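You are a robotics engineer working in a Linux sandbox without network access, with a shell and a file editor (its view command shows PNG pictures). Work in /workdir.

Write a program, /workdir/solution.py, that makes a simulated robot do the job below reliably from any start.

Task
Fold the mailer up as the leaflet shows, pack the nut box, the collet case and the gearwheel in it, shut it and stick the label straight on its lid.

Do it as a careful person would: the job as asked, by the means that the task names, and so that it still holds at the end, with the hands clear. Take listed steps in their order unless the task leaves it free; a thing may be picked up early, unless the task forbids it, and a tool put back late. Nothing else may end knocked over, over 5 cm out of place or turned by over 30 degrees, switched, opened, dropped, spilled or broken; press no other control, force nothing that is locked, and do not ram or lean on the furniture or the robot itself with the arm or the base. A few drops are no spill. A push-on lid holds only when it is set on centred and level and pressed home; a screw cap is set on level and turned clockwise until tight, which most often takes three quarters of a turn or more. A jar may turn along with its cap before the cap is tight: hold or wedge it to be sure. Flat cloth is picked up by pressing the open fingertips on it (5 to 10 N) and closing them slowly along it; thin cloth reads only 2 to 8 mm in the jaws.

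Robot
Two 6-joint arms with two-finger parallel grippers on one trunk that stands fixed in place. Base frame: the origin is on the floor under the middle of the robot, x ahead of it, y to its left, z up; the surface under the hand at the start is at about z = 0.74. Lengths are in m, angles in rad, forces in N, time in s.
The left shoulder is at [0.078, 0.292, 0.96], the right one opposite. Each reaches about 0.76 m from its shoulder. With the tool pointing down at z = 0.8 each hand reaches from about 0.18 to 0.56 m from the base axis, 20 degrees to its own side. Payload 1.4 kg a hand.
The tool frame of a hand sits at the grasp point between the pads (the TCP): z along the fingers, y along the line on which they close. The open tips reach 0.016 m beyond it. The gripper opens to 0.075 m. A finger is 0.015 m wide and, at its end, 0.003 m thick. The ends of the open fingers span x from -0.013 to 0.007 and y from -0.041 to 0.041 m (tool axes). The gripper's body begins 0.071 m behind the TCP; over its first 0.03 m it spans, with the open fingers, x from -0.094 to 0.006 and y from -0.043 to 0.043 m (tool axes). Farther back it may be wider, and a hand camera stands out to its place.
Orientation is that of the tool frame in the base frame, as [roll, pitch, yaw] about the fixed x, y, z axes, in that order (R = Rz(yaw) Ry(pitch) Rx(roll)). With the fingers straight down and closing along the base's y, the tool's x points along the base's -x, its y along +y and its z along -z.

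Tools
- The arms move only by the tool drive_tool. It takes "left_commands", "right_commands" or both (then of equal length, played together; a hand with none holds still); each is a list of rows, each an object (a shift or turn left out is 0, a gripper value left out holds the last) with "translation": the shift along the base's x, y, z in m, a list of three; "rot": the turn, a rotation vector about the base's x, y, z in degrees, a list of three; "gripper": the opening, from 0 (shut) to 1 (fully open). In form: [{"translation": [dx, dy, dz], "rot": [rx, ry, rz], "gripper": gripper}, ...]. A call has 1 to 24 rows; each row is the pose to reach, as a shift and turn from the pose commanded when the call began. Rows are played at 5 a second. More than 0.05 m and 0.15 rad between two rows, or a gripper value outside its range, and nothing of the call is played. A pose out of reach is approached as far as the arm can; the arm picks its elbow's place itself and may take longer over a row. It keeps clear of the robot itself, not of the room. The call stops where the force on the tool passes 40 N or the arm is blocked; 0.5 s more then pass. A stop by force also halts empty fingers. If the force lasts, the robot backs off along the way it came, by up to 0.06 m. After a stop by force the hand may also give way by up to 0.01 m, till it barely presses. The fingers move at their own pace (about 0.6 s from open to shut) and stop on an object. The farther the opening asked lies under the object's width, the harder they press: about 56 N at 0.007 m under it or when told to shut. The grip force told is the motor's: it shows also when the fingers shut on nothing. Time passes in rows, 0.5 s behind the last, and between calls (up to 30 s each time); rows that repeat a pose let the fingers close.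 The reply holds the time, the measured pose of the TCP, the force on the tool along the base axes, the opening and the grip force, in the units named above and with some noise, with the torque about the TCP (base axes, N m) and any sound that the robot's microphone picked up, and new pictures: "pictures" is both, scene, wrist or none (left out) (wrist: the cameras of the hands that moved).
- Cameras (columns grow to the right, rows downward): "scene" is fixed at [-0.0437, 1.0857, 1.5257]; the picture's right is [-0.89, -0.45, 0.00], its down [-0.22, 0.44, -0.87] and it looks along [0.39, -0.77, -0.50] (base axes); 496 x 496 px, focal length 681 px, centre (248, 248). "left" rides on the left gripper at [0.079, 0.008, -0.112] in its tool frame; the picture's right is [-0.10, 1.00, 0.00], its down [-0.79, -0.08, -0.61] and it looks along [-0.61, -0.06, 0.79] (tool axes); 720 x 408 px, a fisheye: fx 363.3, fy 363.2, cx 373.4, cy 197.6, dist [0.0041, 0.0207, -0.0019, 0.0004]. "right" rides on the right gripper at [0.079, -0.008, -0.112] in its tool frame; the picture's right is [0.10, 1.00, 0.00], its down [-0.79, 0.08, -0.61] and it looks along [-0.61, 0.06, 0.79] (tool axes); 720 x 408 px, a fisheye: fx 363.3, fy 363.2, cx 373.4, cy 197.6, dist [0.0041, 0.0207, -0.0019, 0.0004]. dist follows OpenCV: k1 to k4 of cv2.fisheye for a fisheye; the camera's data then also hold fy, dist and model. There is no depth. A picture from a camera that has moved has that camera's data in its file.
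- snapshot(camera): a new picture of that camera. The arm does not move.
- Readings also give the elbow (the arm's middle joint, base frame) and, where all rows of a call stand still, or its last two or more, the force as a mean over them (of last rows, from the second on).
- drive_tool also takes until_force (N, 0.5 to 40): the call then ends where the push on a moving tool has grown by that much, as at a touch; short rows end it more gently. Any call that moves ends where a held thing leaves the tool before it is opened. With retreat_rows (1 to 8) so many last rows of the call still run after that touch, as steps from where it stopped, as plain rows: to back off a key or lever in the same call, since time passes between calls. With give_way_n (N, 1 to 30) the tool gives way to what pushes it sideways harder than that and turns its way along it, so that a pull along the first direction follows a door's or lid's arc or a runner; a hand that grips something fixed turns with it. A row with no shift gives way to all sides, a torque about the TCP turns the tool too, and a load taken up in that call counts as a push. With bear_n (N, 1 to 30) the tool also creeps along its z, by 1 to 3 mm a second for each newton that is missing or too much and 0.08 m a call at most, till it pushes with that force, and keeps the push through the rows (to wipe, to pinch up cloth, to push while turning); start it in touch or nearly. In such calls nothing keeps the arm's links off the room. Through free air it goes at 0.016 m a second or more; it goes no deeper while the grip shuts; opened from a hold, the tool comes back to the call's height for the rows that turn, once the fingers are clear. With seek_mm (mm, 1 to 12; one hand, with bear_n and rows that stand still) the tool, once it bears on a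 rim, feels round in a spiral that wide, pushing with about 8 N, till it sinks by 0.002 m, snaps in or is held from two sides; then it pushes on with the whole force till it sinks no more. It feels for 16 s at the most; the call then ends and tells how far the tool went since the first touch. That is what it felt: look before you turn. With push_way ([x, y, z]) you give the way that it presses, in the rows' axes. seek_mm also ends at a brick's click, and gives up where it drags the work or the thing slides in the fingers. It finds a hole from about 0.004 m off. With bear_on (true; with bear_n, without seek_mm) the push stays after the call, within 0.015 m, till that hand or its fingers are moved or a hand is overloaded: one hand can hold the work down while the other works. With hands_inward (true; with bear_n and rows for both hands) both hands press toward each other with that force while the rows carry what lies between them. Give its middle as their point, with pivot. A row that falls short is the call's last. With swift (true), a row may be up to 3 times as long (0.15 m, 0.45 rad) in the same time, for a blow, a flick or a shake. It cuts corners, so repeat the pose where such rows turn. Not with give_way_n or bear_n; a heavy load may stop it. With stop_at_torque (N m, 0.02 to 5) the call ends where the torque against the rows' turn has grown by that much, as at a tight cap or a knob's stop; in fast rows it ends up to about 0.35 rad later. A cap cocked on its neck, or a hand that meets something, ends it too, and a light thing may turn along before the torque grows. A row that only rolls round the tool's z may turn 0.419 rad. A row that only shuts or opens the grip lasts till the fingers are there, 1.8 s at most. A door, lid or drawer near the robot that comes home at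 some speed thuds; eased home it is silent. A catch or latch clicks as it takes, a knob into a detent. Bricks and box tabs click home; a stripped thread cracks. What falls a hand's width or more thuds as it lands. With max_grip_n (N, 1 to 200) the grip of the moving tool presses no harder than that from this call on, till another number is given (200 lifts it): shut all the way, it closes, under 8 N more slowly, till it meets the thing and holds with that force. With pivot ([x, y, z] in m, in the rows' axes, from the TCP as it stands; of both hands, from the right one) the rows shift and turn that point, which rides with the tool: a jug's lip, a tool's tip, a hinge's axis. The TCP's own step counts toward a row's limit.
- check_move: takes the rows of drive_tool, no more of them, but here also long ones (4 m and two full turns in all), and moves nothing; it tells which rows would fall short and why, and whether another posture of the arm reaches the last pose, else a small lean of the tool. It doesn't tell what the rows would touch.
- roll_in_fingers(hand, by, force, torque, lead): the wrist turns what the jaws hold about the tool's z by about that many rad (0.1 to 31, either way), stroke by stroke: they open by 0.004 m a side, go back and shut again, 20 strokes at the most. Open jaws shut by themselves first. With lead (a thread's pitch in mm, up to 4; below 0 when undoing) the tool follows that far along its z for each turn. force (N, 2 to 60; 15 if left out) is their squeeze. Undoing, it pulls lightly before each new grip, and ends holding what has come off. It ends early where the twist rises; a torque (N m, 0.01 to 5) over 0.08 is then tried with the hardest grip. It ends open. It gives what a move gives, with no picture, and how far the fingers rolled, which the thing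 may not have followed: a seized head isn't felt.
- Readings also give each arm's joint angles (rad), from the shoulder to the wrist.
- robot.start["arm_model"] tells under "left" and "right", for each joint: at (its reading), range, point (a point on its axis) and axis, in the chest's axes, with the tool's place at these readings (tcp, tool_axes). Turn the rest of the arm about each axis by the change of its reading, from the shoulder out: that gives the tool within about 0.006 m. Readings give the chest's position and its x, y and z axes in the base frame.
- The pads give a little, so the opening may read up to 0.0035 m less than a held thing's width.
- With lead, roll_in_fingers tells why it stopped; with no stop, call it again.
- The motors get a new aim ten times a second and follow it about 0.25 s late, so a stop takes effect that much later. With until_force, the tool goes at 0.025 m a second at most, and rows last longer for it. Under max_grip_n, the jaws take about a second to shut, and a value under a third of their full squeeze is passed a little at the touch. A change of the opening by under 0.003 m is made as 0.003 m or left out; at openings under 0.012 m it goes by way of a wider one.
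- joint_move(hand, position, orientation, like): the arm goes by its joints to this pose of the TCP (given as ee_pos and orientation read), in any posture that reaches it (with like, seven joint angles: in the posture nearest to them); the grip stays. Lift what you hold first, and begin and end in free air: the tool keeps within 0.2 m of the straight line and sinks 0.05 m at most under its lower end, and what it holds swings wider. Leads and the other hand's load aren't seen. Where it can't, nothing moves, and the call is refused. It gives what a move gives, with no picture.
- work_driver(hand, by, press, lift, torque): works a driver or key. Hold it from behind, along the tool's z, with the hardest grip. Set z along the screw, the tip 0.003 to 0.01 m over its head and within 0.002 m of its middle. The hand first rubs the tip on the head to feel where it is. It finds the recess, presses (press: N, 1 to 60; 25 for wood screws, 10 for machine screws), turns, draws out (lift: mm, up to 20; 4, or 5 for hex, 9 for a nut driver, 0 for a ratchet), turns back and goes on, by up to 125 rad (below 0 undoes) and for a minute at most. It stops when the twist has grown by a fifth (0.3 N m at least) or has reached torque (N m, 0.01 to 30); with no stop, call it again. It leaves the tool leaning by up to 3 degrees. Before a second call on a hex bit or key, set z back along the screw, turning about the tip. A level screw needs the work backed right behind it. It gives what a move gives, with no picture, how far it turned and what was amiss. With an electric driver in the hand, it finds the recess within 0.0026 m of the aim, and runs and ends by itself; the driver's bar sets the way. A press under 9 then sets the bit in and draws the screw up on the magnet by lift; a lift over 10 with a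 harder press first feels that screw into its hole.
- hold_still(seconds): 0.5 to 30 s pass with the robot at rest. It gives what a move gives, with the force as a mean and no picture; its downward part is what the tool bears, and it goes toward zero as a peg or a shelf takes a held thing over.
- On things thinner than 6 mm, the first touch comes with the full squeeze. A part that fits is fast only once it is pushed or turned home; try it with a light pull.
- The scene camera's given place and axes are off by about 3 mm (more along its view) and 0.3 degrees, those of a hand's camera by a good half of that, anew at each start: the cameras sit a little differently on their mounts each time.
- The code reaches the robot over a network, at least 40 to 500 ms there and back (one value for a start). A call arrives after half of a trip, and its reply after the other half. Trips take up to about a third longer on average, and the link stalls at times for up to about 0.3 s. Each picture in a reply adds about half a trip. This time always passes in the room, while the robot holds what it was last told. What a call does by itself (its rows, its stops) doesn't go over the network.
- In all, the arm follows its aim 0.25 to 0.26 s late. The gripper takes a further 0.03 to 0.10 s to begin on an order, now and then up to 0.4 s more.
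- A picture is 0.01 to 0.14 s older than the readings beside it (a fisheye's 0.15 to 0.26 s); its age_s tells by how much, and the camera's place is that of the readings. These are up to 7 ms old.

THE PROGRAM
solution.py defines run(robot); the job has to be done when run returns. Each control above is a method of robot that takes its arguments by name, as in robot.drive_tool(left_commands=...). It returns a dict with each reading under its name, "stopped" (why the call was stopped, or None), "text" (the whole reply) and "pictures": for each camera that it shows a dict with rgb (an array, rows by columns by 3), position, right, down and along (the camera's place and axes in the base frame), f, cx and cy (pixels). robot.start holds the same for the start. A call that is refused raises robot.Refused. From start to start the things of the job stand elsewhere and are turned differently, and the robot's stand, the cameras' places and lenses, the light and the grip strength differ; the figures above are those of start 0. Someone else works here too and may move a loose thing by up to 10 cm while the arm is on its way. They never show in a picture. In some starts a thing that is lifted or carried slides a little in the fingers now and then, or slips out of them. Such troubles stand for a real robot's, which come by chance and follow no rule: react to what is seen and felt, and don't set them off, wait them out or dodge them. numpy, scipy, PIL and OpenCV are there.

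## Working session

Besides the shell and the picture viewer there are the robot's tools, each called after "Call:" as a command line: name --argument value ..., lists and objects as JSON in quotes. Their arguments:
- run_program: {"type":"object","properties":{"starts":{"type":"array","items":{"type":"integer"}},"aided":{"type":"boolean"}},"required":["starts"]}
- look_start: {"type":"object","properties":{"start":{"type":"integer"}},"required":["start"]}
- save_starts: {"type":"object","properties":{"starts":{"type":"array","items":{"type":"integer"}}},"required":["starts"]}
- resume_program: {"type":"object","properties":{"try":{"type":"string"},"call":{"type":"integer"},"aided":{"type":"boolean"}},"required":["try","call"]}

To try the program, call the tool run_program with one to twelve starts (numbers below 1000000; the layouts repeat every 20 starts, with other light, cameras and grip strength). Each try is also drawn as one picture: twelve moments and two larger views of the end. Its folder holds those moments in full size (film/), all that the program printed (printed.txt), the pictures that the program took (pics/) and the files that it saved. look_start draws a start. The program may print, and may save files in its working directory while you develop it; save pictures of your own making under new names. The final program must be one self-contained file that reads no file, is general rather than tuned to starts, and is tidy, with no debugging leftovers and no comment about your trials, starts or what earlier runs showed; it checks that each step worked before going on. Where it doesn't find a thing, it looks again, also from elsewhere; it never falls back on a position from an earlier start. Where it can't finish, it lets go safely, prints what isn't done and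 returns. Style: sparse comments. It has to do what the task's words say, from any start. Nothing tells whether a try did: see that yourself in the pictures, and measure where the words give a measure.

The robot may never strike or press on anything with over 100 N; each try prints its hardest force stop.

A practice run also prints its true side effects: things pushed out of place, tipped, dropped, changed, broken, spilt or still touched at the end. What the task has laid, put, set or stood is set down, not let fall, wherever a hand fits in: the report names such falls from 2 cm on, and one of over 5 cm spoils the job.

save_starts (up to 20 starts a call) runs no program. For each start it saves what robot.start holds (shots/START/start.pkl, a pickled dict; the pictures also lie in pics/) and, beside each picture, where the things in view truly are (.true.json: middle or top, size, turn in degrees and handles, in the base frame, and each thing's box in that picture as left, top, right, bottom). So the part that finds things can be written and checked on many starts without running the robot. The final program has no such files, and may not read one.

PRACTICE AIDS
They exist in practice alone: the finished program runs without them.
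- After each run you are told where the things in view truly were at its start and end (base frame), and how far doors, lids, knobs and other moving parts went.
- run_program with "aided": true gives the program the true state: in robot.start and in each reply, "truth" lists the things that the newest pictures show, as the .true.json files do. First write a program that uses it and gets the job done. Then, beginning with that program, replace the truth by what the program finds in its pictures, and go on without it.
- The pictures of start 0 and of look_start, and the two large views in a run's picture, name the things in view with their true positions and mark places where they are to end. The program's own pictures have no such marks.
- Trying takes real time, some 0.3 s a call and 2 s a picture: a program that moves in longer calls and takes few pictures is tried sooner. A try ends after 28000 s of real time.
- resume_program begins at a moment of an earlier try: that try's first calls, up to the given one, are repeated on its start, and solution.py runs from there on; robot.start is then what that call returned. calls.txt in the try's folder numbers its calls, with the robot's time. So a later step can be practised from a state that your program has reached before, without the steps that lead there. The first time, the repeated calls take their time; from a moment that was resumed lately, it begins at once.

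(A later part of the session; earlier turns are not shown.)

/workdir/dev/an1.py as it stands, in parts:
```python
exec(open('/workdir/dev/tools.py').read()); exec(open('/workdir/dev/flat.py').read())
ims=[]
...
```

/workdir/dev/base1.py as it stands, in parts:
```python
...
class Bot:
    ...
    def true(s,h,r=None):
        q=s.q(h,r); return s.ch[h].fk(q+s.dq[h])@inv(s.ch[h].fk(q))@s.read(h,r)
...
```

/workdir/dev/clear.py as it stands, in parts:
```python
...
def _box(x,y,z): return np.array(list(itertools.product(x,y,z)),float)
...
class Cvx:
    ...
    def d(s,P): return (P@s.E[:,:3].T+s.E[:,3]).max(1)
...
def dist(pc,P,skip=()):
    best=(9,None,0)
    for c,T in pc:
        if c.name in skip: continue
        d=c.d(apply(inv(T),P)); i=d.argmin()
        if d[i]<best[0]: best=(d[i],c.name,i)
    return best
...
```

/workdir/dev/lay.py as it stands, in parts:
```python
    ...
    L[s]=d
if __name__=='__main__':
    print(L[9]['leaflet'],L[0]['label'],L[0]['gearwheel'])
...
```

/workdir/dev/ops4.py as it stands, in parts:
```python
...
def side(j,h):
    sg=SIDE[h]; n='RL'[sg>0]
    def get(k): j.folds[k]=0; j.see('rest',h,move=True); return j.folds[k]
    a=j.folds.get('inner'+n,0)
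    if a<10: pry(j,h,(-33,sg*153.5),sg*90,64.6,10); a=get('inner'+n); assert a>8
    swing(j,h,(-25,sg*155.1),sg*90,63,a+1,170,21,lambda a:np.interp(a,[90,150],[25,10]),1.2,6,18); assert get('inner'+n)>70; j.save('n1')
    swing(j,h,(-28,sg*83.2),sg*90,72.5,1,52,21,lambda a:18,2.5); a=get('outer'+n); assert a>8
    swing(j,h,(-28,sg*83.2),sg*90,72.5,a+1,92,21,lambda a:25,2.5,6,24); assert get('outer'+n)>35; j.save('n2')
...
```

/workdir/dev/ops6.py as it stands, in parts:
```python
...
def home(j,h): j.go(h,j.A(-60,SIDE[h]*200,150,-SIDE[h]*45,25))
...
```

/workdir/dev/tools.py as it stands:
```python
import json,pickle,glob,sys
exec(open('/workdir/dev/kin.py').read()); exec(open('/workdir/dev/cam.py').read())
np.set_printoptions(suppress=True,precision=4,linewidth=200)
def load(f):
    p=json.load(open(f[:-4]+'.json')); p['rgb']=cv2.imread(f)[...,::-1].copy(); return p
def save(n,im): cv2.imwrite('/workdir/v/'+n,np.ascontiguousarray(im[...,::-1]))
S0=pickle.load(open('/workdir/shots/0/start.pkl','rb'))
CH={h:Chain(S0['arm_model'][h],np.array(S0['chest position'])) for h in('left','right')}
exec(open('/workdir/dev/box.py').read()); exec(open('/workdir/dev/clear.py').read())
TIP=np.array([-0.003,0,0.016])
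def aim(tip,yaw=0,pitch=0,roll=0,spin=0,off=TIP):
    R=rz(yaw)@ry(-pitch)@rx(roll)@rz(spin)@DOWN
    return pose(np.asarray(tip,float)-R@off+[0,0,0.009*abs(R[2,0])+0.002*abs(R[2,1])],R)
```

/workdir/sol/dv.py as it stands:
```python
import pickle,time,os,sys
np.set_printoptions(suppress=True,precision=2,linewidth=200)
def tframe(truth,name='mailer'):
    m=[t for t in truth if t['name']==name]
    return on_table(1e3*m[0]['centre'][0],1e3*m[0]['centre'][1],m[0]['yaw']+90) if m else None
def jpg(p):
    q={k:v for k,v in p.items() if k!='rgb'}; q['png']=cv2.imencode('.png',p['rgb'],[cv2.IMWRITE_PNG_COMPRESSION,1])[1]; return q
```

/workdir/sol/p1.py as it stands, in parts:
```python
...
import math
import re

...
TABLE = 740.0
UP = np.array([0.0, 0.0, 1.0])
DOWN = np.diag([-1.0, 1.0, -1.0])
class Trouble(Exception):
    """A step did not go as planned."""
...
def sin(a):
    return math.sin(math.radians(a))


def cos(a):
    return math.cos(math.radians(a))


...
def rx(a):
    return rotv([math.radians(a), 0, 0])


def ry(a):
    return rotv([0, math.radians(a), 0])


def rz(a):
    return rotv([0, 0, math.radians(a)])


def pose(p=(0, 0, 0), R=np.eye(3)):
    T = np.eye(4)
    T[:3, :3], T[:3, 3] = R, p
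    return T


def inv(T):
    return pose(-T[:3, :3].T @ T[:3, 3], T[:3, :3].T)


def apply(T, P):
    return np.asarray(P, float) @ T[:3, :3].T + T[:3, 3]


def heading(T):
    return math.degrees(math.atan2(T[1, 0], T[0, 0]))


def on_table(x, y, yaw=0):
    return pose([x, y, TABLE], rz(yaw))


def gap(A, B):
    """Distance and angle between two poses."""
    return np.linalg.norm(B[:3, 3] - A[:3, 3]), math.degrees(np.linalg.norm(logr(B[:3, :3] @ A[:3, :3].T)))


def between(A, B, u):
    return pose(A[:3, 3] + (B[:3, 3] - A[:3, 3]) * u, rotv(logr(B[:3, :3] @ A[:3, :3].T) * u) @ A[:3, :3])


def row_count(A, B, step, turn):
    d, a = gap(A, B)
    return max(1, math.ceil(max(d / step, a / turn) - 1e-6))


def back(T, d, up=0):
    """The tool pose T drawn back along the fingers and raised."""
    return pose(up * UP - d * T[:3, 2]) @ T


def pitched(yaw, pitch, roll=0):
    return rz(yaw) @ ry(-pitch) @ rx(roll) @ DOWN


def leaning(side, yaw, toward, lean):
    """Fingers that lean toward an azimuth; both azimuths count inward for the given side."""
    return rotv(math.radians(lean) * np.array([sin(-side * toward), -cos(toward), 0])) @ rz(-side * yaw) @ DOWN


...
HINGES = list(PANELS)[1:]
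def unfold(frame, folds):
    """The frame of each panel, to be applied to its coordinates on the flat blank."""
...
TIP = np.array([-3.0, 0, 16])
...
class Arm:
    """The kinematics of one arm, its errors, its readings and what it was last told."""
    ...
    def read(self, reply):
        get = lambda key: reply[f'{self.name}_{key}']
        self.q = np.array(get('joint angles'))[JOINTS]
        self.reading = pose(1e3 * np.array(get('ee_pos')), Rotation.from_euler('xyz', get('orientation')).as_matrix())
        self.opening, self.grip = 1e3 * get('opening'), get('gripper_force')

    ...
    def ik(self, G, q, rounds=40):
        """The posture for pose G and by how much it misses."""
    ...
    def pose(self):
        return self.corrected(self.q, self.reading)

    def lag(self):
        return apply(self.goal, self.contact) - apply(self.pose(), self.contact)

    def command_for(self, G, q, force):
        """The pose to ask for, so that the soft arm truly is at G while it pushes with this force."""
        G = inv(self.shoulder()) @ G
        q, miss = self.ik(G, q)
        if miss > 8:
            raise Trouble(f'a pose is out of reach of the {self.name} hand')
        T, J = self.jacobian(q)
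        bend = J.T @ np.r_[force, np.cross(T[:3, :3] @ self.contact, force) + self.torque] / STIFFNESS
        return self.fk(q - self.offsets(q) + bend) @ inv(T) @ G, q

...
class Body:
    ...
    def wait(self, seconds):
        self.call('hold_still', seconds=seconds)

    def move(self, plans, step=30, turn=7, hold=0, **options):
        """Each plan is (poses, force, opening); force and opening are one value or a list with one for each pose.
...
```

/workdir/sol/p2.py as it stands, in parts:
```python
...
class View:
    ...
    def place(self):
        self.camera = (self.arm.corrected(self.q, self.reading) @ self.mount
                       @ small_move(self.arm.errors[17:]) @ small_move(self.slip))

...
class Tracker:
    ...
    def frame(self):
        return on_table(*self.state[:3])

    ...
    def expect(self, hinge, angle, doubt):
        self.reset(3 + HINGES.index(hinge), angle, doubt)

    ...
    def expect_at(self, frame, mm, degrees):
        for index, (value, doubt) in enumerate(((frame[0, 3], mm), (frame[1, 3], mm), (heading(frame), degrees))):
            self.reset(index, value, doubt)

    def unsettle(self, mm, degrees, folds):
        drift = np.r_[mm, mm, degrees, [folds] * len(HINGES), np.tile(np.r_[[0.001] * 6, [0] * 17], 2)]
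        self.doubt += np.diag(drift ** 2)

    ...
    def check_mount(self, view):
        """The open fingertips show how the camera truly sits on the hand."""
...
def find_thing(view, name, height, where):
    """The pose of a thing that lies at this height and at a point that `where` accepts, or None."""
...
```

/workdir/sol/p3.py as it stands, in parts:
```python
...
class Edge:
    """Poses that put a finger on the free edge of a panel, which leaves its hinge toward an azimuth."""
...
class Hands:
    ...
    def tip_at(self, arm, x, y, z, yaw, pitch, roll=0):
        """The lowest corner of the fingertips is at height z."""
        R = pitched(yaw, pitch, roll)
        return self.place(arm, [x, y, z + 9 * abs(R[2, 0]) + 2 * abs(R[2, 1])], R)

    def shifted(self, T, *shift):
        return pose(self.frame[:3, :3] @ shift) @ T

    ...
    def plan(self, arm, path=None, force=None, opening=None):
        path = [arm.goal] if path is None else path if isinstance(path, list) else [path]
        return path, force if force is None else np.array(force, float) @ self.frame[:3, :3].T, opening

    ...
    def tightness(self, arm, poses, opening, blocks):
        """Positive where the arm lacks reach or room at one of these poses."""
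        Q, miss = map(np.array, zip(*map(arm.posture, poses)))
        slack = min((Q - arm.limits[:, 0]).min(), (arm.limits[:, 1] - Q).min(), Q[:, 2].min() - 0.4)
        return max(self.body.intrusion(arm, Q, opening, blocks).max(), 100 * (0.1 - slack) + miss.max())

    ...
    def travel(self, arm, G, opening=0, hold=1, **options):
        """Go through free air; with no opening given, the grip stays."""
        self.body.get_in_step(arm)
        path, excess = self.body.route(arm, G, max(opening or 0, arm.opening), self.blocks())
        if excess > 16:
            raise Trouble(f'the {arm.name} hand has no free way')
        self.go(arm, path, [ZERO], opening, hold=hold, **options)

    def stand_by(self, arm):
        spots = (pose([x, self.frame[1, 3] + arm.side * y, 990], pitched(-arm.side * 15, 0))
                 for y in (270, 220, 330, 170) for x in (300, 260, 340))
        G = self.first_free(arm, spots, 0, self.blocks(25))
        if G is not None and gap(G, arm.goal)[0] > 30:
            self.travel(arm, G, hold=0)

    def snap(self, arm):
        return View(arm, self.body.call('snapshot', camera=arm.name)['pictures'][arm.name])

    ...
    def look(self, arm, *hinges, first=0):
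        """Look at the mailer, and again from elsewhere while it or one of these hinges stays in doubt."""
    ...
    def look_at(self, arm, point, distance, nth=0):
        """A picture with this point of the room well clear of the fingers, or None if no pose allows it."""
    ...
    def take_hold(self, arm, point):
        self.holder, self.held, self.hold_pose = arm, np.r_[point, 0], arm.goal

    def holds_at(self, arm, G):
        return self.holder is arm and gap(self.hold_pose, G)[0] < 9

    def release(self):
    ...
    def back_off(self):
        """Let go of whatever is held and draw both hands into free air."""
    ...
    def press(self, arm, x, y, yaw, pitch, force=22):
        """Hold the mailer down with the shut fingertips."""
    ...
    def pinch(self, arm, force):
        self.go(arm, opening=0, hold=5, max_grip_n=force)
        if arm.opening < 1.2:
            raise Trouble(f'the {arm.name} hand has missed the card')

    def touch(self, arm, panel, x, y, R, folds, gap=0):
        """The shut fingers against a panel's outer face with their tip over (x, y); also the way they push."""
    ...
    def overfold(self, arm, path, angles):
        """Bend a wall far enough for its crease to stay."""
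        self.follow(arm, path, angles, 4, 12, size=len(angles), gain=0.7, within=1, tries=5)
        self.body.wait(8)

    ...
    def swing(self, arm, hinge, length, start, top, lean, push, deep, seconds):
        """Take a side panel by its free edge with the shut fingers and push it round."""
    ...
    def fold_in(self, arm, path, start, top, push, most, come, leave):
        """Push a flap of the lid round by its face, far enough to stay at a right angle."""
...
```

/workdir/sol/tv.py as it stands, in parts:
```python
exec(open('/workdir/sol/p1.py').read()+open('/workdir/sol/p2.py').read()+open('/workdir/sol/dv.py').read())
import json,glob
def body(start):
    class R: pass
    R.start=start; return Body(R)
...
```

```bash
cd /workdir/sol; cat > p4.py <<'E'


# ---------------------------------------------------------------- the job

WIDTHS = {'gearwheel': 39, 'nut box': 36, 'collet case': 38}
BERTHS = {'gearwheel': 0, 'collet case': -44, 'nut box': 44}
LID_TOP = 68


def room_map():
    """Distance from the flat blank and from the patches where the left hand comes down beside it."""
    taken = PANEL_MAP >= 0
    taken[300 - 50:300 + 5, 300:300 + 245] = taken[300 - 105:300 + 105, 300:300 + 150] = True
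    return cv2.distanceTransform(np.uint8(~taken), cv2.DIST_L2, 5)


ROOM = room_map()


def side_folds(name, outer, rolled):
    """A side's three hinges when its outer wall is raised and the inner one is rolled over by these angles."""
    top = np.interp(rolled, [0, 50, 120, 150, 180], [0, 4, 25, 50, 90])
    return {name + ' outer': outer, name + ' top': top, name + ' inner': rolled - top}


class Job(Hands):
    def __init__(self, robot):
        super().__init__(robot)
        self.start, self.packed, self.label = robot.start, [], 'on the dispenser'

    def steps(self):
        """Each step as (what it is, test that it is done, action, most actions)."""
        at_least = lambda hinge, angle: lambda: self.folds[hinge] >= angle
        yield 'finding the things', self.knows_bench, self.survey, 3
        yield 'clearing the bench for the blank', lambda: not self.in_the_way(), self.clear_bench, 7
        yield 'raising the front wall', at_least('front', 70), self.raise_front, 7
        yield 'raising the back wall', at_least('back', 70), self.raise_back, 8
        for arm in (self.right, self.left):
            for wall in ('back', 'front'):
                ear = f'{arm.name} {wall} ear'
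                yield f'folding the {ear} in', at_least(ear, 68), partial(self.fold_ear, arm, wall), 4
            yield (f'folding the {arm.name} side', lambda: arm.name + ' outer' in self.latched,
                   partial(self.fold_side, arm), 14)
        for name in BERTHS:
            yield f'packing the {name}', lambda: name in self.packed, partial(self.pack, name), 6
        yield 'folding the flap', at_least('flap', 72), self.fold_flap, 4
        for arm in self.arms:
            yield f'folding the {arm.name} wing', at_least(arm.name + ' wing', 80), partial(self.fold_wing, arm), 4
        yield 'shutting the lid', at_least('lid', 85), self.shut_lid, 4
        yield 'sticking the label on', lambda: self.label == 'on the lid', self.stick_label, 4

    def achieve(self, done, action, most):
        for _ in range(most):
            if done():
                return True
            try:
                action()
            except Trouble:
                self.start_afresh()
        return done()

    def start_afresh(self):
        self.back_off()
        self.eye.unsettle(10, 5, 4)
        for arm in (self.right, self.left):
            try:
                self.stand_by(arm.other)
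                if self.knows_bench():
                    self.look(arm, first=1)
            except Trouble:
                self.back_off()

    # Finding things and making room

    def knows_bench(self):
        return self.bench is not None and len(self.loose) + len(self.packed) == len(ITEMS)

    def note_things(self, view):
        for name in ITEMS:
            found = None if name in self.packed else find_thing(view, name, TABLE, self.on_bench)
            if found is not None:
                self.loose[name] = found
        if view.arm is self.right:
            found = find_thing(view, 'label', TABLE + LABEL_HEIGHT, lambda p: -400 < p[1] - self.frame[1, 3] < -80)
            if found is not None:
                self.bench = on_table(*found[:2, 3])

    def on_bench(self, point):
        return 150 < point[0] < 640 and -100 < point[1] - self.frame[1, 3] < 750

    def survey(self):
        """Find the blank, the items and the label, and learn from the pictures how the arms truly stand."""
        for arm in (self.right, self.left):
            view = self.snap(arm)
            if arm.opening > 70:
                self.eye.check_mount(view)
            if self.see(view, flat=True):
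                self.note_things(view)
        for arm in (self.right, self.left):
            self.stand_by(arm.other)
            for x, y, z, yaw, pitch in ((-60, 150, 220, -10, 10), (-30, 120, 150, 70, 15), (-70, 40, 110, 20, 15)):
                centre = np.clip(self.frame[:2, 3], (340, -200), (440, 100))
                G = pose([*centre + (x, arm.side * y), TABLE + z], pitched(-arm.side * yaw, pitch))
                if self.tightness(arm, [G], 0, self.blocks()) <= 0:
                    self.travel(arm, G, hold=2)
                    view = self.snap(arm)
                    if self.see(view, flat=True):
                        self.note_things(view)
        self.stand_by(self.left)
        for y in (-200, -320, -100):
            if self.bench is None:
                self.travel(self.right, pose([320, self.frame[1, 3] + y, 1000], pitched(0, 25)), hold=2)
                self.note_things(self.snap(self.right))
        self.stand_by(self.right)
        for name in ITEMS:
            if name not in self.loose:
                self.find_item(name)

    def find_item(self, name):
        """Look where it was last seen, then all over the left half of the bench."""
        last = self.loose.pop(name, None)
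        spots = [] if last is None else [(last[:3, 3], 220)]
        spots += [([x, self.frame[1, 3] + y, TABLE], 330) for x in (300, 420) for y in (280, 460, 130)]
        for point, distance in spots:
            view = self.look_at(self.left, point, distance)
            if view is not None:
                self.note_things(view)
            if name in self.loose:
                return self.loose[name]
        raise Trouble(f'the {name} is not to be seen')

    def spot(self, stage):
        """Where the mailer has to stand, between the robot's body, the wall, the dispenser and the leaflet."""
        x, y = self.bench[:2, 3]
        flat = min(370, x - 105)
        return {'front': on_table(max(flat, x + BENCH_EDGE + 132), y + 230), 'back': on_table(flat, y + 230),
                'right': on_table(370, y + 230), 'left': on_table(370, y + np.interp(x, [460, 510], [150, 230])),
                'lid': on_table(385, y + np.interp(x, [460, 510], [190, 230]))}[stage]

    def room_for(self, name, T):
        """How far an item at this pose stays from everywhere the blank is going to be."""
        stops = [self.frame] + [self.spot(stage) for stage in ('front', 'back', 'right', 'left')]
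        frames = [between(a, b, u) for a, b in zip(stops, stops[1:]) for u in np.linspace(0, 1, 6)]
        P = np.vstack([apply(inv(frame) @ T, SHAPES[name]) for frame in frames])
        return ROOM[tuple(np.clip(P[:, :2] + 300, 0, 599).astype(int).T)].min()

    def in_the_way(self):
        return sorted((name for name, T in self.loose.items() if self.room_for(name, T) < 12),
                      key=lambda name: -self.loose[name][1, 3])

    def clear_bench(self):
        name = self.in_the_way()[0]
        self.stand_by(self.right)
        self.find_item(name)
        self.park(name)

    def grasp_pose(self, T, yaw, pitch):
        R = pitched(heading(T) + yaw, pitch)
        return pose(T[:3, 3] + (7 + 9 * sin(abs(pitch))) * UP - R @ TIP, R)

    def grasps(self, name, T, pitches):
        """The turns and pitches with which the left hand can take an item at this pose."""
        blocks = self.blocks(6, ('table', name))
        yaws = sorted(range(0, 360, 20 if name == 'gearwheel' else 180), key=lambda a: -cos(heading(T) + a + 55))
        for pitch in pitches:
            for yaw in yaws:
                G = self.grasp_pose(T, yaw, pitch)
                if self.tightness(self.left, [G, back(G, 0, 45)], 62, blocks) <= 0:
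                    yield yaw, pitch

    def pick(self, name, yaw, pitch):
        arm, T = self.left, self.loose[name]
        self.travel(arm, back(self.grasp_pose(T, yaw, pitch), 0, 45), 62, hold=2, max_grip_n=20)
        again = find_thing(self.snap(arm), name, TABLE, self.on_bench)
        if again is not None:
            again = min(again, again @ pose(ZERO, rz(180)), key=lambda found: gap(found, T)[1])
            if max(gap(again, T)) > 15:
                raise Trouble(f'the {name} has been moved')
            T = again
        G = self.grasp_pose(T, yaw, pitch)
        self.go(arm, [back(G, 0, 25), G], hold=2, step=8)
        self.go(arm, opening=0, hold=6)
        self.check_grip(name)
        self.go(arm, back(G, 0, 35), step=12)
        self.check_grip(name)

    def check_grip(self, name):
        if abs(self.left.opening - WIDTHS[name] + 1.5) > 5:
            raise Trouble(f'the {name} is not in the fingers')

    def park(self, name):
        """Put an item on the nearest free spot, turned so that it can be packed from there."""
        arm, T = self.left, self.loose[name]
        x, y = self.bench[:2, 3]
        spots = [on_table(a, b, -70) for a in np.arange(max(x + BENCH_EDGE + 50, 250), x - 75, 20)
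                 for b in np.arange(y + 440, y + 730, 20)]
        others = [other[:3, 3] for key, other in self.loose.items() if key != name]
        spots = [S for S in spots if cdist([S[:3, 3]], others or [ZERO]).min() > 80
                 and (self.latched or self.room_for(name, S) > 25)]
        spots.sort(key=lambda S: gap(S, T)[0])
        target = next((S for S in spots if next(self.grasps(name, S, [35]), None) == (0, 35)), None)
        grasp = next(self.grasps(name, T, (15, 30, 0, -15)), None)
        if target is None or grasp is None:
            raise Trouble(f'there is no room to move the {name}')
        self.pick(name, *grasp)
        G = self.grasp_pose(target, 0, grasp[1])
        del self.loose[name]
        try:
            self.travel(arm, back(G, 0, 35), None, step=20)
            self.check_grip(name)
            self.go(arm, G, hold=2, step=8)
            self.go(arm, opening=arm.opening + 16, hold=3)
            self.go(arm, back(G, 0, 50))
        finally:
            self.loose[name] = on_table(*apply(arm.pose(), TIP)[:2], heading(target))
        self.find_item(name)

    # Moving the mailer

    def bring_to(self, stage):
        spot = self.spot(stage)
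        for slack in (1.5, 1, 1.2, 2):
            off = inv(spot) @ self.frame
            if (np.abs([off[0, 3], off[1, 3], heading(off)]) < slack * np.array([8, 12, 5])).all():
                return
            self.release()
            if self.folds['front'] < 55:
                arm = self.slide(spot)
            else:
                arm = self.left if self.folds['right inner'] > 15 and not self.latched else self.right
                self.stand_by(arm.other)
                self.hold_front(arm, spot)
                self.release()
            self.look(arm)
        raise Trouble('the mailer cannot be brought to its place')

    def slide(self, spot):
        """Take the flat blank lightly between the fingertips of both hands and slide it."""
        def poses(frame, x, out=0, up=0):
            pitch = np.interp(apply(frame, [x, 0, 0])[0], [320, 520], [4, 28])
            return {arm: frame @ inv(self.frame) @ Edge(self, arm, (x, 0), arm.side * 90, 128, pitch).at(0, 14, 0, 0, out, up)
                    for arm in self.arms}

        def both(stations, force, **options):
            self.body.move({arm: self.plan(arm, [poses(frame, x, *rest)[arm] for frame, *rest in stations], force(arm))
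                            for arm in self.arms}, **options)

        for arm in self.arms:
            self.stand_by(arm)
        blocks, here = self.blocks(10, ('table', 'mailer')), self.frame
        x = min((78, -78), key=lambda x: max(self.tightness(arm, [poses(frame, x)[arm] for frame in (here, spot)], 0, blocks)
                                             for arm in self.arms))
        for arm in self.arms:
            self.travel(arm, poses(here, x, 9, 35)[arm], hold=0, max_grip_n=20)
        both([(here, 8, 6)], lambda arm: ZERO, hold=1)
        both([(here, 8)], lambda arm: -2.5 * UP, hold=1, step=1.2)
        both([(here, 4), (here, 0)], lambda arm: (0, -4.5 * arm.side, -1.5), hold=2, step=2)
        self.eye.expect_at(spot, 15, 6)
        turn = (inv(here) @ spot)[:3, :3]
        both([(spot, 0)], lambda arm: turn @ (0, -4.5 * arm.side, -1.5), hold=3, step=5, turn=1.5)
        both([(spot, 2), (spot, 8, 4), (spot, 12, 40)], lambda arm: [ZERO], step=10)
        self.frame = spot
        self.stand_by(self.left)
        return self.right

    def hold_front(self, arm, spot):
        """Pinch the front wall from the side, carry the mailer to this spot and hold it down there."""
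        def G(z):
            wall = pose([-51.5, 0, 0], ry(min(self.folds['front'], 90) - 90))
            return self.frame @ wall @ inv(self.frame) @ self.tip_at(arm, 0, arm.side * 45, z, -arm.side * 90, 48)

        if self.holds_at(arm, G(50)):
            return
        self.release()
        self.travel(arm, back(G(85), 20), 40, hold=0, max_grip_n=22)
        self.go(arm, [back(G(70), 10), G(50)], hold=2, step=15)
        self.pinch(arm, 22)
        self.frame = spot
        self.eye.expect_at(spot, 8, 4)
        self.go(arm, G(52), hold=3, step=10, turn=3)
        self.go(arm, G(50), -(8 if len(self.latched) == 6 else 1) * UP, hold=3)
        self.take_hold(arm, (-51.5, arm.side * 45))

    # Front and back wall

    def raise_front(self):
        self.bring_to('front')
        self.press(self.left, 25, 70, -90, 38)
        arm, start = self.right, self.folds['front']
        if start < 8:
            self.expect(front=(16, 10))
            self.pry(arm, (-51.5, -25), 180, 65, 8, 45)
        else:
            self.expect(front=(78, 28), left_front_ear=(0, 5), right_front_ear=(0, 5))
            edge, depth = Edge(self, arm, (-51.5, -48), 180, 65, 26), np.clip(65 * sin(start) - 3, 2, 22)
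            G = lambda angle, out=0, up=1: edge.at(angle, 8, 60, depth, out, up)
            self.travel(arm, G(start, 14, depth + 20), 60, hold=0, max_grip_n=40)
            self.go(arm, G(start, 14), hold=1, step=8)
            self.go(arm, G(start), edge.force(0, 3 + 2 * cos(start)), hold=2)
            angles = np.linspace(start, 78, int((78 - start) / 5) + 2)[1:]
            self.go(arm, [G(a) for a in angles], [edge.force(a / 2, 3 * cos(a) + 2.5, 1) for a in angles], hold=1)
            face = lambda angle, up=0: edge.at(angle, 8, 60, up=up, inset=15)
            self.overfold(arm, lambda a: (face(a), edge.way(a + 90)), [90, 110, 120, 132, 140, 147])
            self.go(arm, [face(a) for a in (110, 85, 68)], [ZERO], hold=2)
            self.go(arm, face(68, 70))
        self.look(arm, 'front', first=1)

    def raise_back(self):
        self.bring_to('back')
        if self.folds['back'] >= 28:
            self.push_back()
        elif self.folds['right wing'] >= 7:
            self.lift_back()
        else:
            self.stand_by(self.right)
            self.press(self.left, 150, 10, -70, 32)
            self.expect(right_wing=(14, 10))
            self.pry(self.right, (178, -72.5), -90, 55.5, 14, 40)
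        self.look(self.right, 'back', 'lid', 'right wing')

    def lift_back(self):
        """Use the right wing as a handle to lift the lid and the back wall."""
        arm, start = self.right, min(self.folds['right wing'], 45)
        self.press(self.left, 150, 10, -70, 32)
        self.expect(right_wing=(10, 18))
        edge, depth = Edge(self, arm, (178, -72.5), -90, 55.5, 14), min(55.5 * sin(start) + 1.5, 25)
        self.travel(arm, edge.at(start, 12, 40, depth, 12, 35), 40, hold=0, max_grip_n=7)
        self.go(arm, edge.at(start, 12, 40, depth, 10, 5), hold=1)
        self.go(arm, edge.at(start, 12, 40, depth, 10), -3 * UP, hold=1, step=1.5)
        self.go(arm, edge.at(start, 12, 40, depth), edge.force(0, 5) - 2 * UP, hold=2)
        angles = np.linspace(start, 55, 9)[1:]
        self.go(arm, [edge.at(a, np.interp(a, [20, 55], [12, 35]), 40, np.interp(a, [30, 55], [depth, 20])) for a in angles],
                [edge.force(a / 2, np.interp(a, [10, 40], [5, 2]), 0.7) for a in angles], hold=1)
        openings = [40, 28, 17, 6]
        self.go(arm, [edge.at(55, 35, opening, 20, up=1) for opening in openings], [ZERO], openings)
        self.pinch(arm, 7)
        self.press(self.left, -3, 45, -90, 35, 18)
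        self.expect(back=(38, 16), lid=(0, 4), right_back_ear=(0, 4), left_back_ear=(0, 4))

        def G(wall, wing, skew):
            along = np.array([-sin(skew), cos(skew), 0])
            T = unfold(pose(), {'back': wall, 'right wing': wing})['right wing']
            return self.place(arm, apply(T, [177, -116, 1.5]), T[:3, :3] @ np.c_[np.cross(UP, along), UP, along], [-3, 0, 8])

        angles = [2, 5, 8, 12, 16, 20, *range(25, 66, 5), *range(68, 89, 4)]
        self.go(arm, [G(a, np.interp(a, [0, 55, 88], [55, 42, 8]), np.interp(a, [0, 88], [-14, 44])) for a in angles],
                [(1 + a / 100) * np.array([-sin(a), 0, cos(a)]) for a in angles], hold=1)
        self.go(arm, G(88, -3, 44), hold=2, max_grip_n=20)
        self.body.wait(5)
        self.go(arm, [G(80, -3, 44), G(72, 0, 44), G(66, 3, 42)], [ZERO], hold=1)
        self.go(arm, opening=60, hold=2)
        self.go(arm, back(arm.goal, 50))

    def push_back(self):
        """Hook the flap's edge, draw the lid over and stroke down it to the back wall."""
        arm = self.right
        self.press(self.left, 0, 188, -90, 38, 20)
        x, _, z = apply(unfold(pose(), self.folds)['flap'], [273.5, 0, 1.5]) - [51.5, 0, 1.5]
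        start, reach = math.degrees(math.atan2(z, x)), math.hypot(x, z)
        self.expect(back=(80, 16), lid=(4, 6), flap=(2, 5), right_back_ear=(0, 5), left_back_ear=(0, 5))
        way = lambda a: np.array([cos(a), 0, sin(a)])

        def G(radius, angle, yaw=0, pitch=0, depth=0):
            return self.place(arm, [51.5, 5, 1.5] + radius * way(angle), pitched(yaw, pitch), [4, 0, 16 - depth])

        self.travel(arm, G(reach + 23, start + 5, 20, 30), hold=0, max_grip_n=20)
        self.go(arm, G(reach + 18, start, 20, np.interp(start, [40, 75], [34, 22]), 28), hold=1)
        angles = np.linspace(start, 100, 9)
        self.go(arm, [G(reach - (a - start) / 20, a, 20 - (a - start) / 4, np.interp(a, [40, 75, 100], [32, 20, 4]), 28)
                      for a in angles], [0.9 * way(a + 90) - np.interp(a, [50, 80], [1, 0]) * way(a) for a in angles], hold=1)
        stroke = (192, 110), (150, 108), (105, 112), (97, 125), (75, 122), (57, 120)
        self.go(arm, [G(*station) for station in stroke], [1.8 * way(210)], step=12, hold=1)
        self.overfold(arm, lambda a: (G(55, a), way(a + 90)), [125, 130, 136, 142])
        self.go(arm, [G(58, 115), G(65, 95), G(90, 80), G(130, 70, 0, 5), G(190, 66, 0, 15), G(250, 68, 10, 25)],
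                [ZERO], step=20)

    # Ears and sides

    def hold_for(self, arm):
        """The other hand holds the mailer down while this one works on its side."""
        self.bring_to(arm.name)
        if arm is self.right:
            return self.press(self.left, -8, 55, -90, 38, 20)
        G = lambda z: self.place(self.right, [-24, -80, z], pitched(0, 41), RAIL)
        if not self.holds_at(self.right, G(68)):
            self.release()
            self.travel(self.right, back(G(110), 40), 30, hold=0, max_grip_n=22)
            self.go(self.right, [G(100), G(74)], hold=1, step=15)
            self.go(self.right, G(69), -4 * UP, step=1)
            self.pinch(self.right, 22)
            self.right.torque = self.frame[:3, :3] @ [-700, 0, 0]
            self.go(self.right, G(68), (2, 0, -20), hold=5)
            self.take_hold(self.right, (-10, -80))

    def fold_ear(self, arm, wall):
        self.hold_for(arm)
        ear, end = f'{arm.name} {wall} ear', 1 if wall == 'back' else -1
        start, standing = self.folds[ear], self.folds[wall]
        self.eye.expect(ear, 80, 28)
        self.eye.expect(wall, max(standing, 80), 6)

        def path(angle, gap=0):
            if wall == 'front':
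                R = leaning(arm.side, np.interp(angle, [0, 60], [115, 92]), 87, 45)
            else:
                R = leaning(arm.side, *(np.interp(angle, [-8, 20, 50, 90, 120, 143], values) for values in (
                    [45, 28, 2, -35, -42, -60], [90, 80, 70, 55, 56, 50], [38, 50, 52, 52, 53, 48])))
            x = 51.5 + np.interp(angle, [45, 130], [13, 21 + 4 * end])
            folds = {ear: angle, wall: np.interp(angle, [0, 35], [standing, 90])}
            return self.touch(arm, ear, end * x, arm.side * 119, R, folds, gap)

        G = path(start, 10)[0]
        self.travel(arm, back(G, 40, 15), hold=0, max_grip_n=20)
        self.go(arm, G, hold=1, step=15)
        angles = [start] + [a for a in (10, 20, 30, 45, 60, 75, 90, 105, 120, 130, 143) if a > start + 3]
        self.go(arm, [path(a)[0] for a in angles], [path(a)[1] * (0.7 + a / 150) for a in angles], step=8, hold=1)
        self.body.wait(7)
        self.go(arm, [path(a)[0] for a in (120, 100, 80, 68)] + [path(64, 4)[0]], [ZERO], step=20)
        self.go(arm, back(arm.goal, 50, 30))
        self.look(arm, ear, wall)

    def stand_wall(self, arm, wall):
        """Nudge a wall upright; the friction in its crease keeps it there."""
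        end, start = 1 if wall == 'back' else -1, self.folds[wall]
        R = leaning(arm.side, 45, 90, 50) if wall == 'back' else leaning(arm.side, 100, 87, 40)
        G = lambda angle, gap=0: self.touch(arm, wall, end * 83.5, arm.side * 70, R, {wall: angle}, gap)[0]
        beside = self.shifted(G(start, 12), 0, arm.side * 50, 10)
        self.travel(arm, beside, hold=0)
        self.go(arm, G(start, 12), hold=1)
        self.go(arm, [G(start), G(94)], (-1.5 * end, 0, 0), hold=3, step=6)
        self.go(arm, [G(start, 12), beside], [ZERO])
        self.eye.expect(wall, 84, 4)

    def fold_side(self, arm):
        """One action toward a latched side: crease the inner wall, then the outer one, then roll it over."""
        self.hold_for(arm)
        name, s = arm.name, arm.side
        outer, inner = self.folds[name + ' outer'], self.folds[name + ' inner'] + self.folds[name + ' top']
        if inner < 8:
            self.eye.expect(name + ' inner', 20, 12)
            self.pry(arm, (-33, s * 153.5), s * 90, 64.6, 10, 50)
        elif inner < 70 and outer < 8:
            self.eye.expect(name + ' inner', 88, 28)
            self.eye.expect(name + ' top', 5, 2)
            self.swing(arm, (-25, s * 155.1), 63, inner + 1, 170, lambda a: np.interp(a, [90, 150], [25, 10]), 1.2, 18, 6)
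        elif outer < 8:
            self.eye.expect(name + ' outer', 20, 12)
            self.swing(arm, (-28, s * 83.2), 72.5, 1, 52, lambda a: 18, 2.5, 22, 2)
        elif outer < 36:
            self.eye.expect(name + ' outer', 50, 14)
            self.swing(arm, (-28, s * 83.2), 72.5, outer + 1, 92, lambda a: 25, 2.5, 24, 6)
        else:
            for wall in ('back', 'front'):
                if self.folds[wall] < 83:
                    self.stand_wall(arm, wall)
            self.eye.expect(name + ' outer', 55, 14)
            self.eye.expect(name + ' inner', 92, 10)
            self.eye.expect(name + ' top', 15, 12)
            self.roll_over(arm, outer, inner)
            self.latch(arm)
        self.look(arm, name + ' outer', name + ' inner')

    def roll_over(self, arm, outer, rolled):
        """Straddle the side with the open fingers, stand it up and roll the inner wall down."""
        name, s = arm.name, arm.side

        def station(outer, rolled, roll=None, opening=None):
            T = unfold(pose(), side_folds(name, outer, rolled))
            inside, outside = apply(T[name + ' inner'], [8, s * 197, 0]), apply(T[name + ' outer'], [8, s * 131, 0])
            _, y, z = inside - [*outside[:2], min(outside[2], inside[2])]
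            roll, opening = roll or math.degrees(math.atan2(z, abs(y))), opening or math.hypot(y, z)
            return self.place(arm, inside + 3 * abs(cos(outer + rolled)) * UP, rx(-s * roll) @ pitched(0, 33),
                              [-3, -s * opening / 2, 16]), opening

        G = station(outer, rolled, 37, 72)[0]
        self.travel(arm, back(G, 45, 20), 72, hold=0, max_grip_n=20)
        self.go(arm, back(G, 12), hold=1)
        for stations, force in (([(outer, rolled, 37, 72), (outer + 5, rolled + 2)], (0, 0, -0.5)),
                                ([(70, rolled), (90, rolled)], (0, -s * 1.2, -0.5)),
                                ([(90, 130)], (0, -s * 0.7, -1)), ([(90, 150)], (0, 0, -0.5))):
            poses, openings = zip(*(station(*values) for values in stations))
            self.go(arm, [arm.goal, *poses], force, [arm.opening, *openings], hold=2, step=5, turn=5)
        if np.linalg.norm(self.lag(arm)) > 16:
            raise Trouble('the inner wall does not go down')

    def latch(self, arm):
        """Press the ridge with the gripper's rail and squeeze the wall till its tab clicks home."""
        s, clicks = arm.side, self.body.clicks
        G = lambda z, y=82: self.place(arm, [-24, s * y, z], pitched(0, 41), RAIL)
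        self.go(arm, self.place(arm, [4, s * 76, 40], pitched(0, 38), [4, 0, 16]), ZERO, 30, hold=1, max_grip_n=4)
        self.go(arm, G(79, 80), hold=1, step=6)
        self.go(arm, opening=21, hold=3)
        self.go(arm, G(71), -4 * UP, step=1, hold=1)
        self.go(arm, G(70), (3, 0, -18), hold=4)
        self.go(arm, opening=10, hold=6)
        for force in (27, 30, 32, 34, 34):
            for action in (lambda: self.go(arm, G(70), (force / 5, 0, -force), hold=4), lambda: self.body.wait(2),
                           lambda: self.go(arm, opening=20, hold=4), lambda: self.body.wait(2),
                           lambda: self.go(arm, opening=10, hold=6)):
                if self.body.clicks == clicks:
                    action()
        if self.body.clicks > clicks:
            self.latched += [f'{arm.name} {part}' for part in ('outer', 'top', 'inner')]
            for hinge in ('front', 'back', arm.name + ' front ear', arm.name + ' back ear'):
                self.eye.expect(hinge, 89, 1.5)
        self.go(arm, G(76), ZERO, hold=3)
        self.go(arm, opening=30, hold=3)
        self.go(arm, [G(100), back(G(110), 40)])

    # Packing, shutting and labelling

    def pack(self, name):
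        arm, y = self.left, BERTHS[name]
        self.release()
        self.bring_to('lid')
        self.stand_by(self.right)
        grasp = next(self.grasps(name, self.find_item(name), [35]), None)
        if grasp is None:
            return self.park(name)
        self.pick(name, *grasp)
        G = lambda x, z: self.tip_at(arm, x, y, z, 0, 35, 12 * np.sign(y))
        self.travel(arm, self.tip_at(arm, -25, 150, 125, 0, 35), None, hold=0, step=25)
        self.go(arm, [G(-20, 110), G(-10, 85)], step=25)
        self.check_grip(name)
        self.go(arm, [G(-1, 60), G(-1, 16)], hold=2, step=12)
        self.check_grip(name)
        if np.linalg.norm(self.lag(arm)) > 14:
            raise Trouble(f'the {name} does not go down')
        self.go(arm, opening=arm.opening + 9, hold=3)
        self.packed.append(name)
        del self.loose[name]
        self.go(arm, [G(-1, 60), G(-10, 85), G(-20, 110)], step=25)
        self.look(arm)

    def fold_flap(self):
        self.bring_to('lid')
        arm, wing = self.right, self.tip_at(self.left, 50, 98, 122, -90, 50)
        if not self.holds_at(self.left, wing):
            self.release()
            self.travel(self.left, back(wing, 60), 50, hold=0, max_grip_n=22)
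            self.go(self.left, wing, hold=2, step=15)
            self.pinch(self.left, 22)
            self.go(self.left, wing, -5 * UP, hold=3)
            self.take_hold(self.left, (50, 98))

        def path(angle, gap=0):
            yaw = np.interp(angle, [0, 90], [5, 25])
            R = leaning(arm.side, yaw, yaw, np.interp(angle, [0, 60, 110, 150], [30, 26, 36, 52]))
            return self.touch(arm, 'flap', np.interp(angle, [0, 40, 90], [251.5, 257.5, 261.5]), 0, R,
                              {'flap': angle, 'lid': 1}, gap)

        start = self.folds['flap']
        self.expect(flap=(85, 28), lid=(2, 5), left_wing=(0, 5))
        self.fold_in(arm, path, start, 155, 1.8, 5, (0, 0, 40), (-80, -30, 0))
        self.release()
        self.look(arm, 'flap', 'lid', first=1)

    def fold_wing(self, arm):
        wing, s = arm.name + ' wing', arm.side
        self.release()
        self.stand_by(arm)
        self.hold_front(arm.other, self.spot('lid'))
        self.look(arm, 'lid', wing)

        def path(angle, gap=0):
            toward = np.interp(angle, [0, 60, 100, 145], [88, 82, 65, 45])
            R = leaning(s, toward - np.interp(angle, [0, 80], [30, 75]), toward, np.interp(angle, [0, 70, 130], [48, 60, 66]))
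            folds = {wing: angle, 'lid': np.interp(angle, [0, 20, 90, 130], [self.folds['lid'], 4, 3, -2])}
            return self.touch(arm, wing, np.interp(angle, [0, 60], [158.5, 147.5]), s * 109.5, R, folds, gap)

        start = self.folds[wing]
        self.eye.expect(wing, 92, 30)
        self.expect(lid=(1, 4))
        self.fold_in(arm, path, start, 166, 2.2, 6, (0, s * 60, 30), (-30, s * 60, 30))
        self.look(arm, wing)

    def shut_lid(self):
        """One hand draws the lid down by its ridge while the other guides the flap behind the front wall."""
        self.release()
        self.bring_to('lid')
        arm, guide = self.left, self.right
        self.stand_by(guide)
        start, flap = self.folds['lid'], self.folds['flap']

        def ridge(lid, up=0):
            yaw = np.interp(lid, [10, 40], [35, 56])
            point = apply(unfold(pose(), {'back': 89, 'lid': lid})['lid'], [217, 8, 0]) + up * UP
            return self.place(arm, point, leaning(1, yaw, yaw, np.interp(lid, [0, 30, 50, 70], [66, 64, 62, 60])), [4, 0, -6])

        def nose(lid, angle, gap=0):
            R = leaning(-1, 62, 62, np.interp(lid + angle, [125, 165], [54, 60]))
            return self.touch(guide, 'flap', np.interp(lid, [50, 64], [261.5, 249.5]), -8, R, {'lid': lid, 'flap': angle}, gap)

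        self.expect(lid=(80, 25), flap=(92, 6))
        self.travel(arm, ridge(start, 35), hold=0, max_grip_n=20)
        self.go(arm, ridge(start, 15), hold=1)
        angles = [start] + [a for a in (3, 6, 10, 15, 20, 25, 30, 35, 40, 46) if a > start]
        self.go(arm, [ridge(a) for a in angles], [(3.1 - a / 55) * np.array([-sin(18), 0, -cos(18)]) for a in angles],
                step=4, hold=1)
        self.folds['lid'] = 46
        G = nose(46, flap, 10)[0]
        self.travel(guide, self.shifted(G, -30, -50, 20), hold=0, max_grip_n=20)
        self.go(guide, G, hold=1)
        stations = (46, flap), (46, 100), (46, 110), (46, 118), (50, 117), (54, 115), (58, 113), (62, 112), (66, 111)
        poses, ways = zip(*(nose(*station) for station in stations))
        self.body.move({arm: self.plan(arm, [ridge(lid) for lid, _ in stations], [(-1, 0, -1.8)]),
                        guide: self.plan(guide, list(poses), 1.3 * np.array(ways))}, step=3, hold=1)
        self.go(guide, self.shifted(guide.goal, -40, -50, 20), [ZERO])
        self.go(arm, [ridge(72), ridge(78)], -2.5 * UP, step=4, hold=1)
        self.go(arm, ridge(78, 15), [ZERO], hold=1)
        self.go(arm, self.tip_at(arm, -35, 0, 110, -28, 30))
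        self.press_lid(arm, -35, 0, 10, 4, -28)
        self.look(guide, 'lid', first=1)

    def press_lid(self, arm, x, y, force, seconds, yaw, stay=False):
        G = lambda z: self.tip_at(arm, x, y, LID_TOP + z, yaw, 30)
        self.go(arm, G(28))
        self.go(arm, G(0), -3 * UP, step=3, hold=1)
        if self.lag(arm)[2] < -9:
            raise Trouble('the lid does not go down')
        self.go(arm, G(0), -force * UP, hold=3)
        self.body.wait(seconds)
        if not stay:
            self.go(arm, G(35), [ZERO])

    def find_label(self, arm, point, height):
        """The label's pose near this point, with its length pointing away from the robot."""
        for nth in range(3):
            view = self.look_at(arm, [*point[:2], height], 230, nth)
            found = view and find_thing(view, 'label', height, lambda p: math.dist(p[:2], point[:2]) < 120)
            if found is not None:
                return pose(found[:3, 3], rz((heading(found) + 90) % 180 - 90))
        return None

    def stick_label(self):
        self.release()
        arm, helper = self.right, self.left
        self.stand_by(helper)
        label = self.find_label(arm, self.bench[:3, 3], TABLE + LABEL_HEIGHT)
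        if label is None:
            raise Trouble('the label is not to be seen')
        R = rz(65) @ ry(-72) @ rz(-90) @ DOWN
        grip = pose([-29, -19, 0] - R @ TIP, R)
        arm.contact = TIP
        self.travel(arm, back(label @ grip, 45), 30, max_grip_n=20)
        self.go(arm, label @ grip, hold=2, step=10)
        self.go(arm, opening=0, hold=5)
        self.go(arm, [label @ pose(shift) @ grip for shift in ((-5, 0, 12), (-12, 0, 30), (-50, 0, 50))], step=4)
        self.label = 'in the hand'
        self.look(helper, 'lid', first=1)
        R = rz(62) @ ry(-74) @ rz(-90) @ DOWN
        G = lambda z, x=0, y=0: self.place(arm, [x - 29, y - 19, LID_TOP + z], R)
        self.travel(arm, G(70, 20, -60), None, hold=0, step=20)
        self.go(arm, G(55, 4, 2), hold=2, step=20)
        self.snap(helper)
        self.go(arm, [G(35, 4, 2), G(20, 1.3, 0.7), G(8), G(4)], hold=1, step=3)
        self.snap(helper)
        self.travel(helper, self.tip_at(helper, 25, 10, LID_TOP + 45, -60, 30), hold=0)
        self.press_lid(helper, 25, 10, 7, 0.5, -60)
        self.press_lid(helper, -5, 12, 7, 0.5, -60, stay=True)
        self.go(arm, opening=12, hold=3)
        self.go(arm, [G(10), G(10, -5, -40)], step=2)
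        self.go(arm, G(60, -10, -80))
        self.go(helper, back(helper.goal, 0, 35), [ZERO])
        self.stand_by(arm)
        for x, y in ((-32, -20), (-34, 14), (0, -15), (30, -18)):
            self.press_lid(helper, x, y, 7, 0.5, -45)
        self.look(helper, 'lid')
        label = self.find_label(helper, self.frame[:3, 3], TABLE + LID_TOP)
        if label is not None:
            self.label = 'on the lid'

    def finish(self):
        self.back_off()
        for arm in self.arms:
            self.stand_by(arm)


def run(robot):
    job = Job(robot)
    try:
        for what, done, action, most in job.steps():
            if not job.achieve(done, action, most):
                print(f'Not done: {what}, and all that follows.')
                break
        else:
            print('The mailer is folded, packed, shut and labelled.')
        job.finish()
    except (Trouble, robot.Refused) as trouble:
        print('Stopped:', trouble)
E
sed -i 's/^import re$/import re\nfrom functools import partial/' p1.py
python3 - <<'E'
s=open('/workdir/sol/p1.py').read()
old="""            n = max(row_count(way[i], way[i + 1], step, turn) for way in ways.values())
"""
assert old in s
E
```

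```text
(no output)
```

```bash
cd /workdir/sol; cat > dry.py <<'E'
import sys,json,pickle,inspect,time,traceback
exec(''.join(open(f'/workdir/sol/p{i}.py').read() for i in(1,2,3,4))+open('/workdir/sol/dv.py').read())
C={}; exec(open('/workdir/dev/tools.py').read(),C); Cvx=C['Cvx']; _box=C['_box']
def m(T): T=T.copy(); T[:3,3]/=1e3; return T
LOCAL={}
def cloud(T,op):
    k=round(op/5)*5
    if k not in LOCAL: P=C['cloud'](C['pieces'](np.eye(4),k/1e3)); LOCAL[k]=P[::2]
    return apply(m(T),LOCAL[k])
def dry(s,verbose=False):
    st=pickle.load(open(f'/workdir/shots/{s}/start.pkl','rb'))
    TR={t['name']:t for c in('scene','left','right') for t in json.load(open(f'/workdir/shots/{s}/pics/000_{c}.true.json'))['things']}
    class R: start=st; Refused=KeyError
    job=Job(R); b=job.body; lx,ly=TR['label']['centre'][:2]
    world={n:on_table(*1e3*np.array(TR[n]['centre'][:2]),TR[n]['yaw']) for n in ITEMS}; S=dict(t=0,carry=None,calls=0,peeled=False); worst={}
    env=[e for e in C['envs'](lx,ly) if e.name!='table']+[Cvx('wall',_box((1e3*lx+180,1e3*lx+400),(-900,900),(0,1600)),1)]
    def where():
        names=[f.function for f in inspect.stack(0)]; names=names[:names.index('dry')]
        keep=[n for n in names[::-1] if n not in('achieve','go','move','play','note','where','command_for','<lambda>','both','call','follow','overfold')]
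        return '.'.join(keep[:1]+keep[1:][-2:])
    def note(key,v,lim):
        if v<lim:
            k=(where(),key); worst[k]=min(worst.get(k,99),v)
    real=Arm.command_for; rec=[]
    def command_for(arm,G,q,f):
        c,q=real(arm,G,q,f); rec.append((arm,G,c,q)); return c,q
    def play(rows,options):
        S['t']+=0.2*len(rows)+0.8*math.ceil(len(rows)/24); S['calls']+=math.ceil(len(rows)/24); last={}
        for a in rows[-1]:
            o=rows[-1][a][1]
            if o is not None:
                w=where(); was=a.opening; a.opening=o
                if o==0 and 'pinch' in w: a.opening=2.5
                if o==0 and w.endswith('pick'):
                    S['carry']=n=min(world,key=lambda n:gap(world[n],a.goal)[0]); S['grip']=inv(a.goal)@world.pop(n); a.opening=WIDTHS[n]-1
                elif S['carry'] and a.side>0 and o>was:
                    T=a.goal@S['grip']; 
                    if 'park' in w: world[S['carry']]=on_table(*T[:2,3],heading(T))
                    S['carry']=None
        for a,G,c,q in rec:
            if a in last and max(gap(last[a],G))<3: continue
            last[a]=G; P=cloud(G,a.opening); n=a.name[0]
            for e in env:
                if e.name=='slab': note(n+' slab',1e3*e.d(cloud(c,a.opening)).min(),3)
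                elif not(e.name=='label' and 'stick_label' in where()): note(n+' '+e.name,1e3*e.d(P).min(),12)
            for k,T in world.items():
                if not where().endswith('pick') and not where().endswith('park'):
                    Q=np.abs(apply(inv(T),P*1e3))-[*SHAPES[k].max(0)[:2],17]; note(n+' item',Q.max(1).min(),9)
            note(n+' table',P[:,2].min()*1e3-740,-3)
            O=a.other; To=last.get(O,O.goal)
            if gap(To,G)[0]<330: note(n+' hand',1e3*C['dist'](C['pieces'](m(To),O.opening/1e3),P[::2])[0],6)
            qc=a.ik(c,q)[0]; note(n+' joint',np.degrees(np.minimum(qc-a.limits[:,0],a.limits[:,1]-qc).min()),3); note(n+' elbow',np.degrees(q[2]),22)
            a.q=q
        for a in rows[-1]: a.reading=a.goal; a.command=rows[-1][a][0]
        rec.clear()
    def call(tool,**k):
        S['t']+=k.get('seconds',0)+0.4; S['calls']+=1
        if 'latch' in where(): b.clicks+=1
    class V:
        def __init__(s,arm): s.arm=arm
    def see(view,flat=False):
        if job.eye.doubt[0,0]>1e4: job.eye.expect_at(tframe(list(TR.values())),1,1)
        for h in HINGES: job.eye.expect(h,90 if h in job.latched else job.eye.folds[h],1)
        if job.eye.folds['lid']==80: job.eye.expect('lid',90,1)
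        job.frame,job.folds=job.eye.frame,job.eye.folds; return True
    def find(view,name,h,where):
        if name=='label': return pose([1e3*lx,1e3*ly,806]) if h==806 else job.frame@pose([0,0,68])
        return world.get(name)
    globals()['find_thing']=find; Arm.command_for=command_for; b.play=play; b.call=call; job.see=see; job.snap=lambda a:(call('snap'),V(a))[1]; job.eye.check_mount=lambda v:0
    def afresh():
        e=sys.exc_info(); print('  TROUBLE',e[1],[f.name for f in traceback.extract_tb(e[2])][1:]); rec.clear(); raise StopIteration
    job.start_afresh=afresh; t=time.process_time(); o=''
    for what,done,action,most in job.steps():
        try: job.achieve(done,action,most)
        except StopIteration: break
        o+=f' {S["t"]:.0f}'
    Arm.command_for=real
    print(s,f'lx {lx} calls {S["calls"]} t',o); return worst
if __name__=='__main__':
    A={}
    for s in map(int,sys.argv[1:]):
        for k,v in dry(s).items(): A.setdefault(k,[]).append(f'{s}:{v:.0f}')
    for k in A: print(*k,' '.join(A[k]))
E
time python3 dry.py 9
```

```text
  TROUBLE a pose is out of reach of the right hand ['raise_back', 'lift_back', 'go', 'move', 'command_for', 'command_for']
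9 lx 0.56 calls 108 t  22 50 199
raise_front.slide.travel l joint 9:1
raise_front.stand_by.travel l joint 9:0
real	0m13.536s
user	0m12.993s
sys	0m0.298s
```

```bash
cd /workdir/sol; python3 - <<'E'
s=open('dry.py').read()
s=s.replace("""        c,q=real(arm,G,q,f); rec""","""        try: c,q=real(arm,G,q,f)
        except Trouble: q,miss=arm.ik(G,q); c=G; note(arm.name[0]+' REACH',-miss,0)
        rec""")
s=s.replace("note(n+' joint',np.degrees(np.minimum(qc-a.limits[:,0],a.limits[:,1]-qc).min()),3)","sl=np.degrees(np.minimum(qc-a.limits[:,0],a.limits[:,1]-qc)); note(n+f' joint{sl.argmin()}',sl.min(),3)")
s=s.replace("""        names=[f.function for f in inspect.stack(0)]; names=names[:names.index('dry')]""","""        names=[]; f=sys._getframe()
        while f.f_code.co_name!='dry': names.append(f.f_code.co_name); f=f.f_back""")
open('dry.py','w').write(s)
E
time python3 dry.py 9; python3 -c "
exec(open('tv.py').read()); b=body(pickle.load(open('../shots/9/start.pkl','rb'))); print(b.left.limits.T,b.right.limits.T)"
```

```text
  TROUBLE a pose is out of reach of the right hand ['raise_back', 'push_back', 'travel', 'route']
9 lx 0.56 calls 119 t  22 50 199
raise_front.slide.travel l joint3 9:1
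raise_front.stand_by.travel l joint3 9:0
raise_back.lift_back r REACH 9:-76
raise_back.lift_back r joint3 9:0
raise_back.look.travel r REACH 9:-36
raise_back.look.travel r joint3 9:0
[[-2.58 -1.54  0.03 -1.54  0.03 -2.06]
 [ 3.02  2.06  3.05  1.54  3.11  2.06]] [[-2.58 -1.54  0.03 -1.54  0.03 -2.06]
 [ 3.02  2.06  3.05  1.54  3.11  2.06]]
real	0m6.201s
user	0m6.142s
sys	0m0.180s
```

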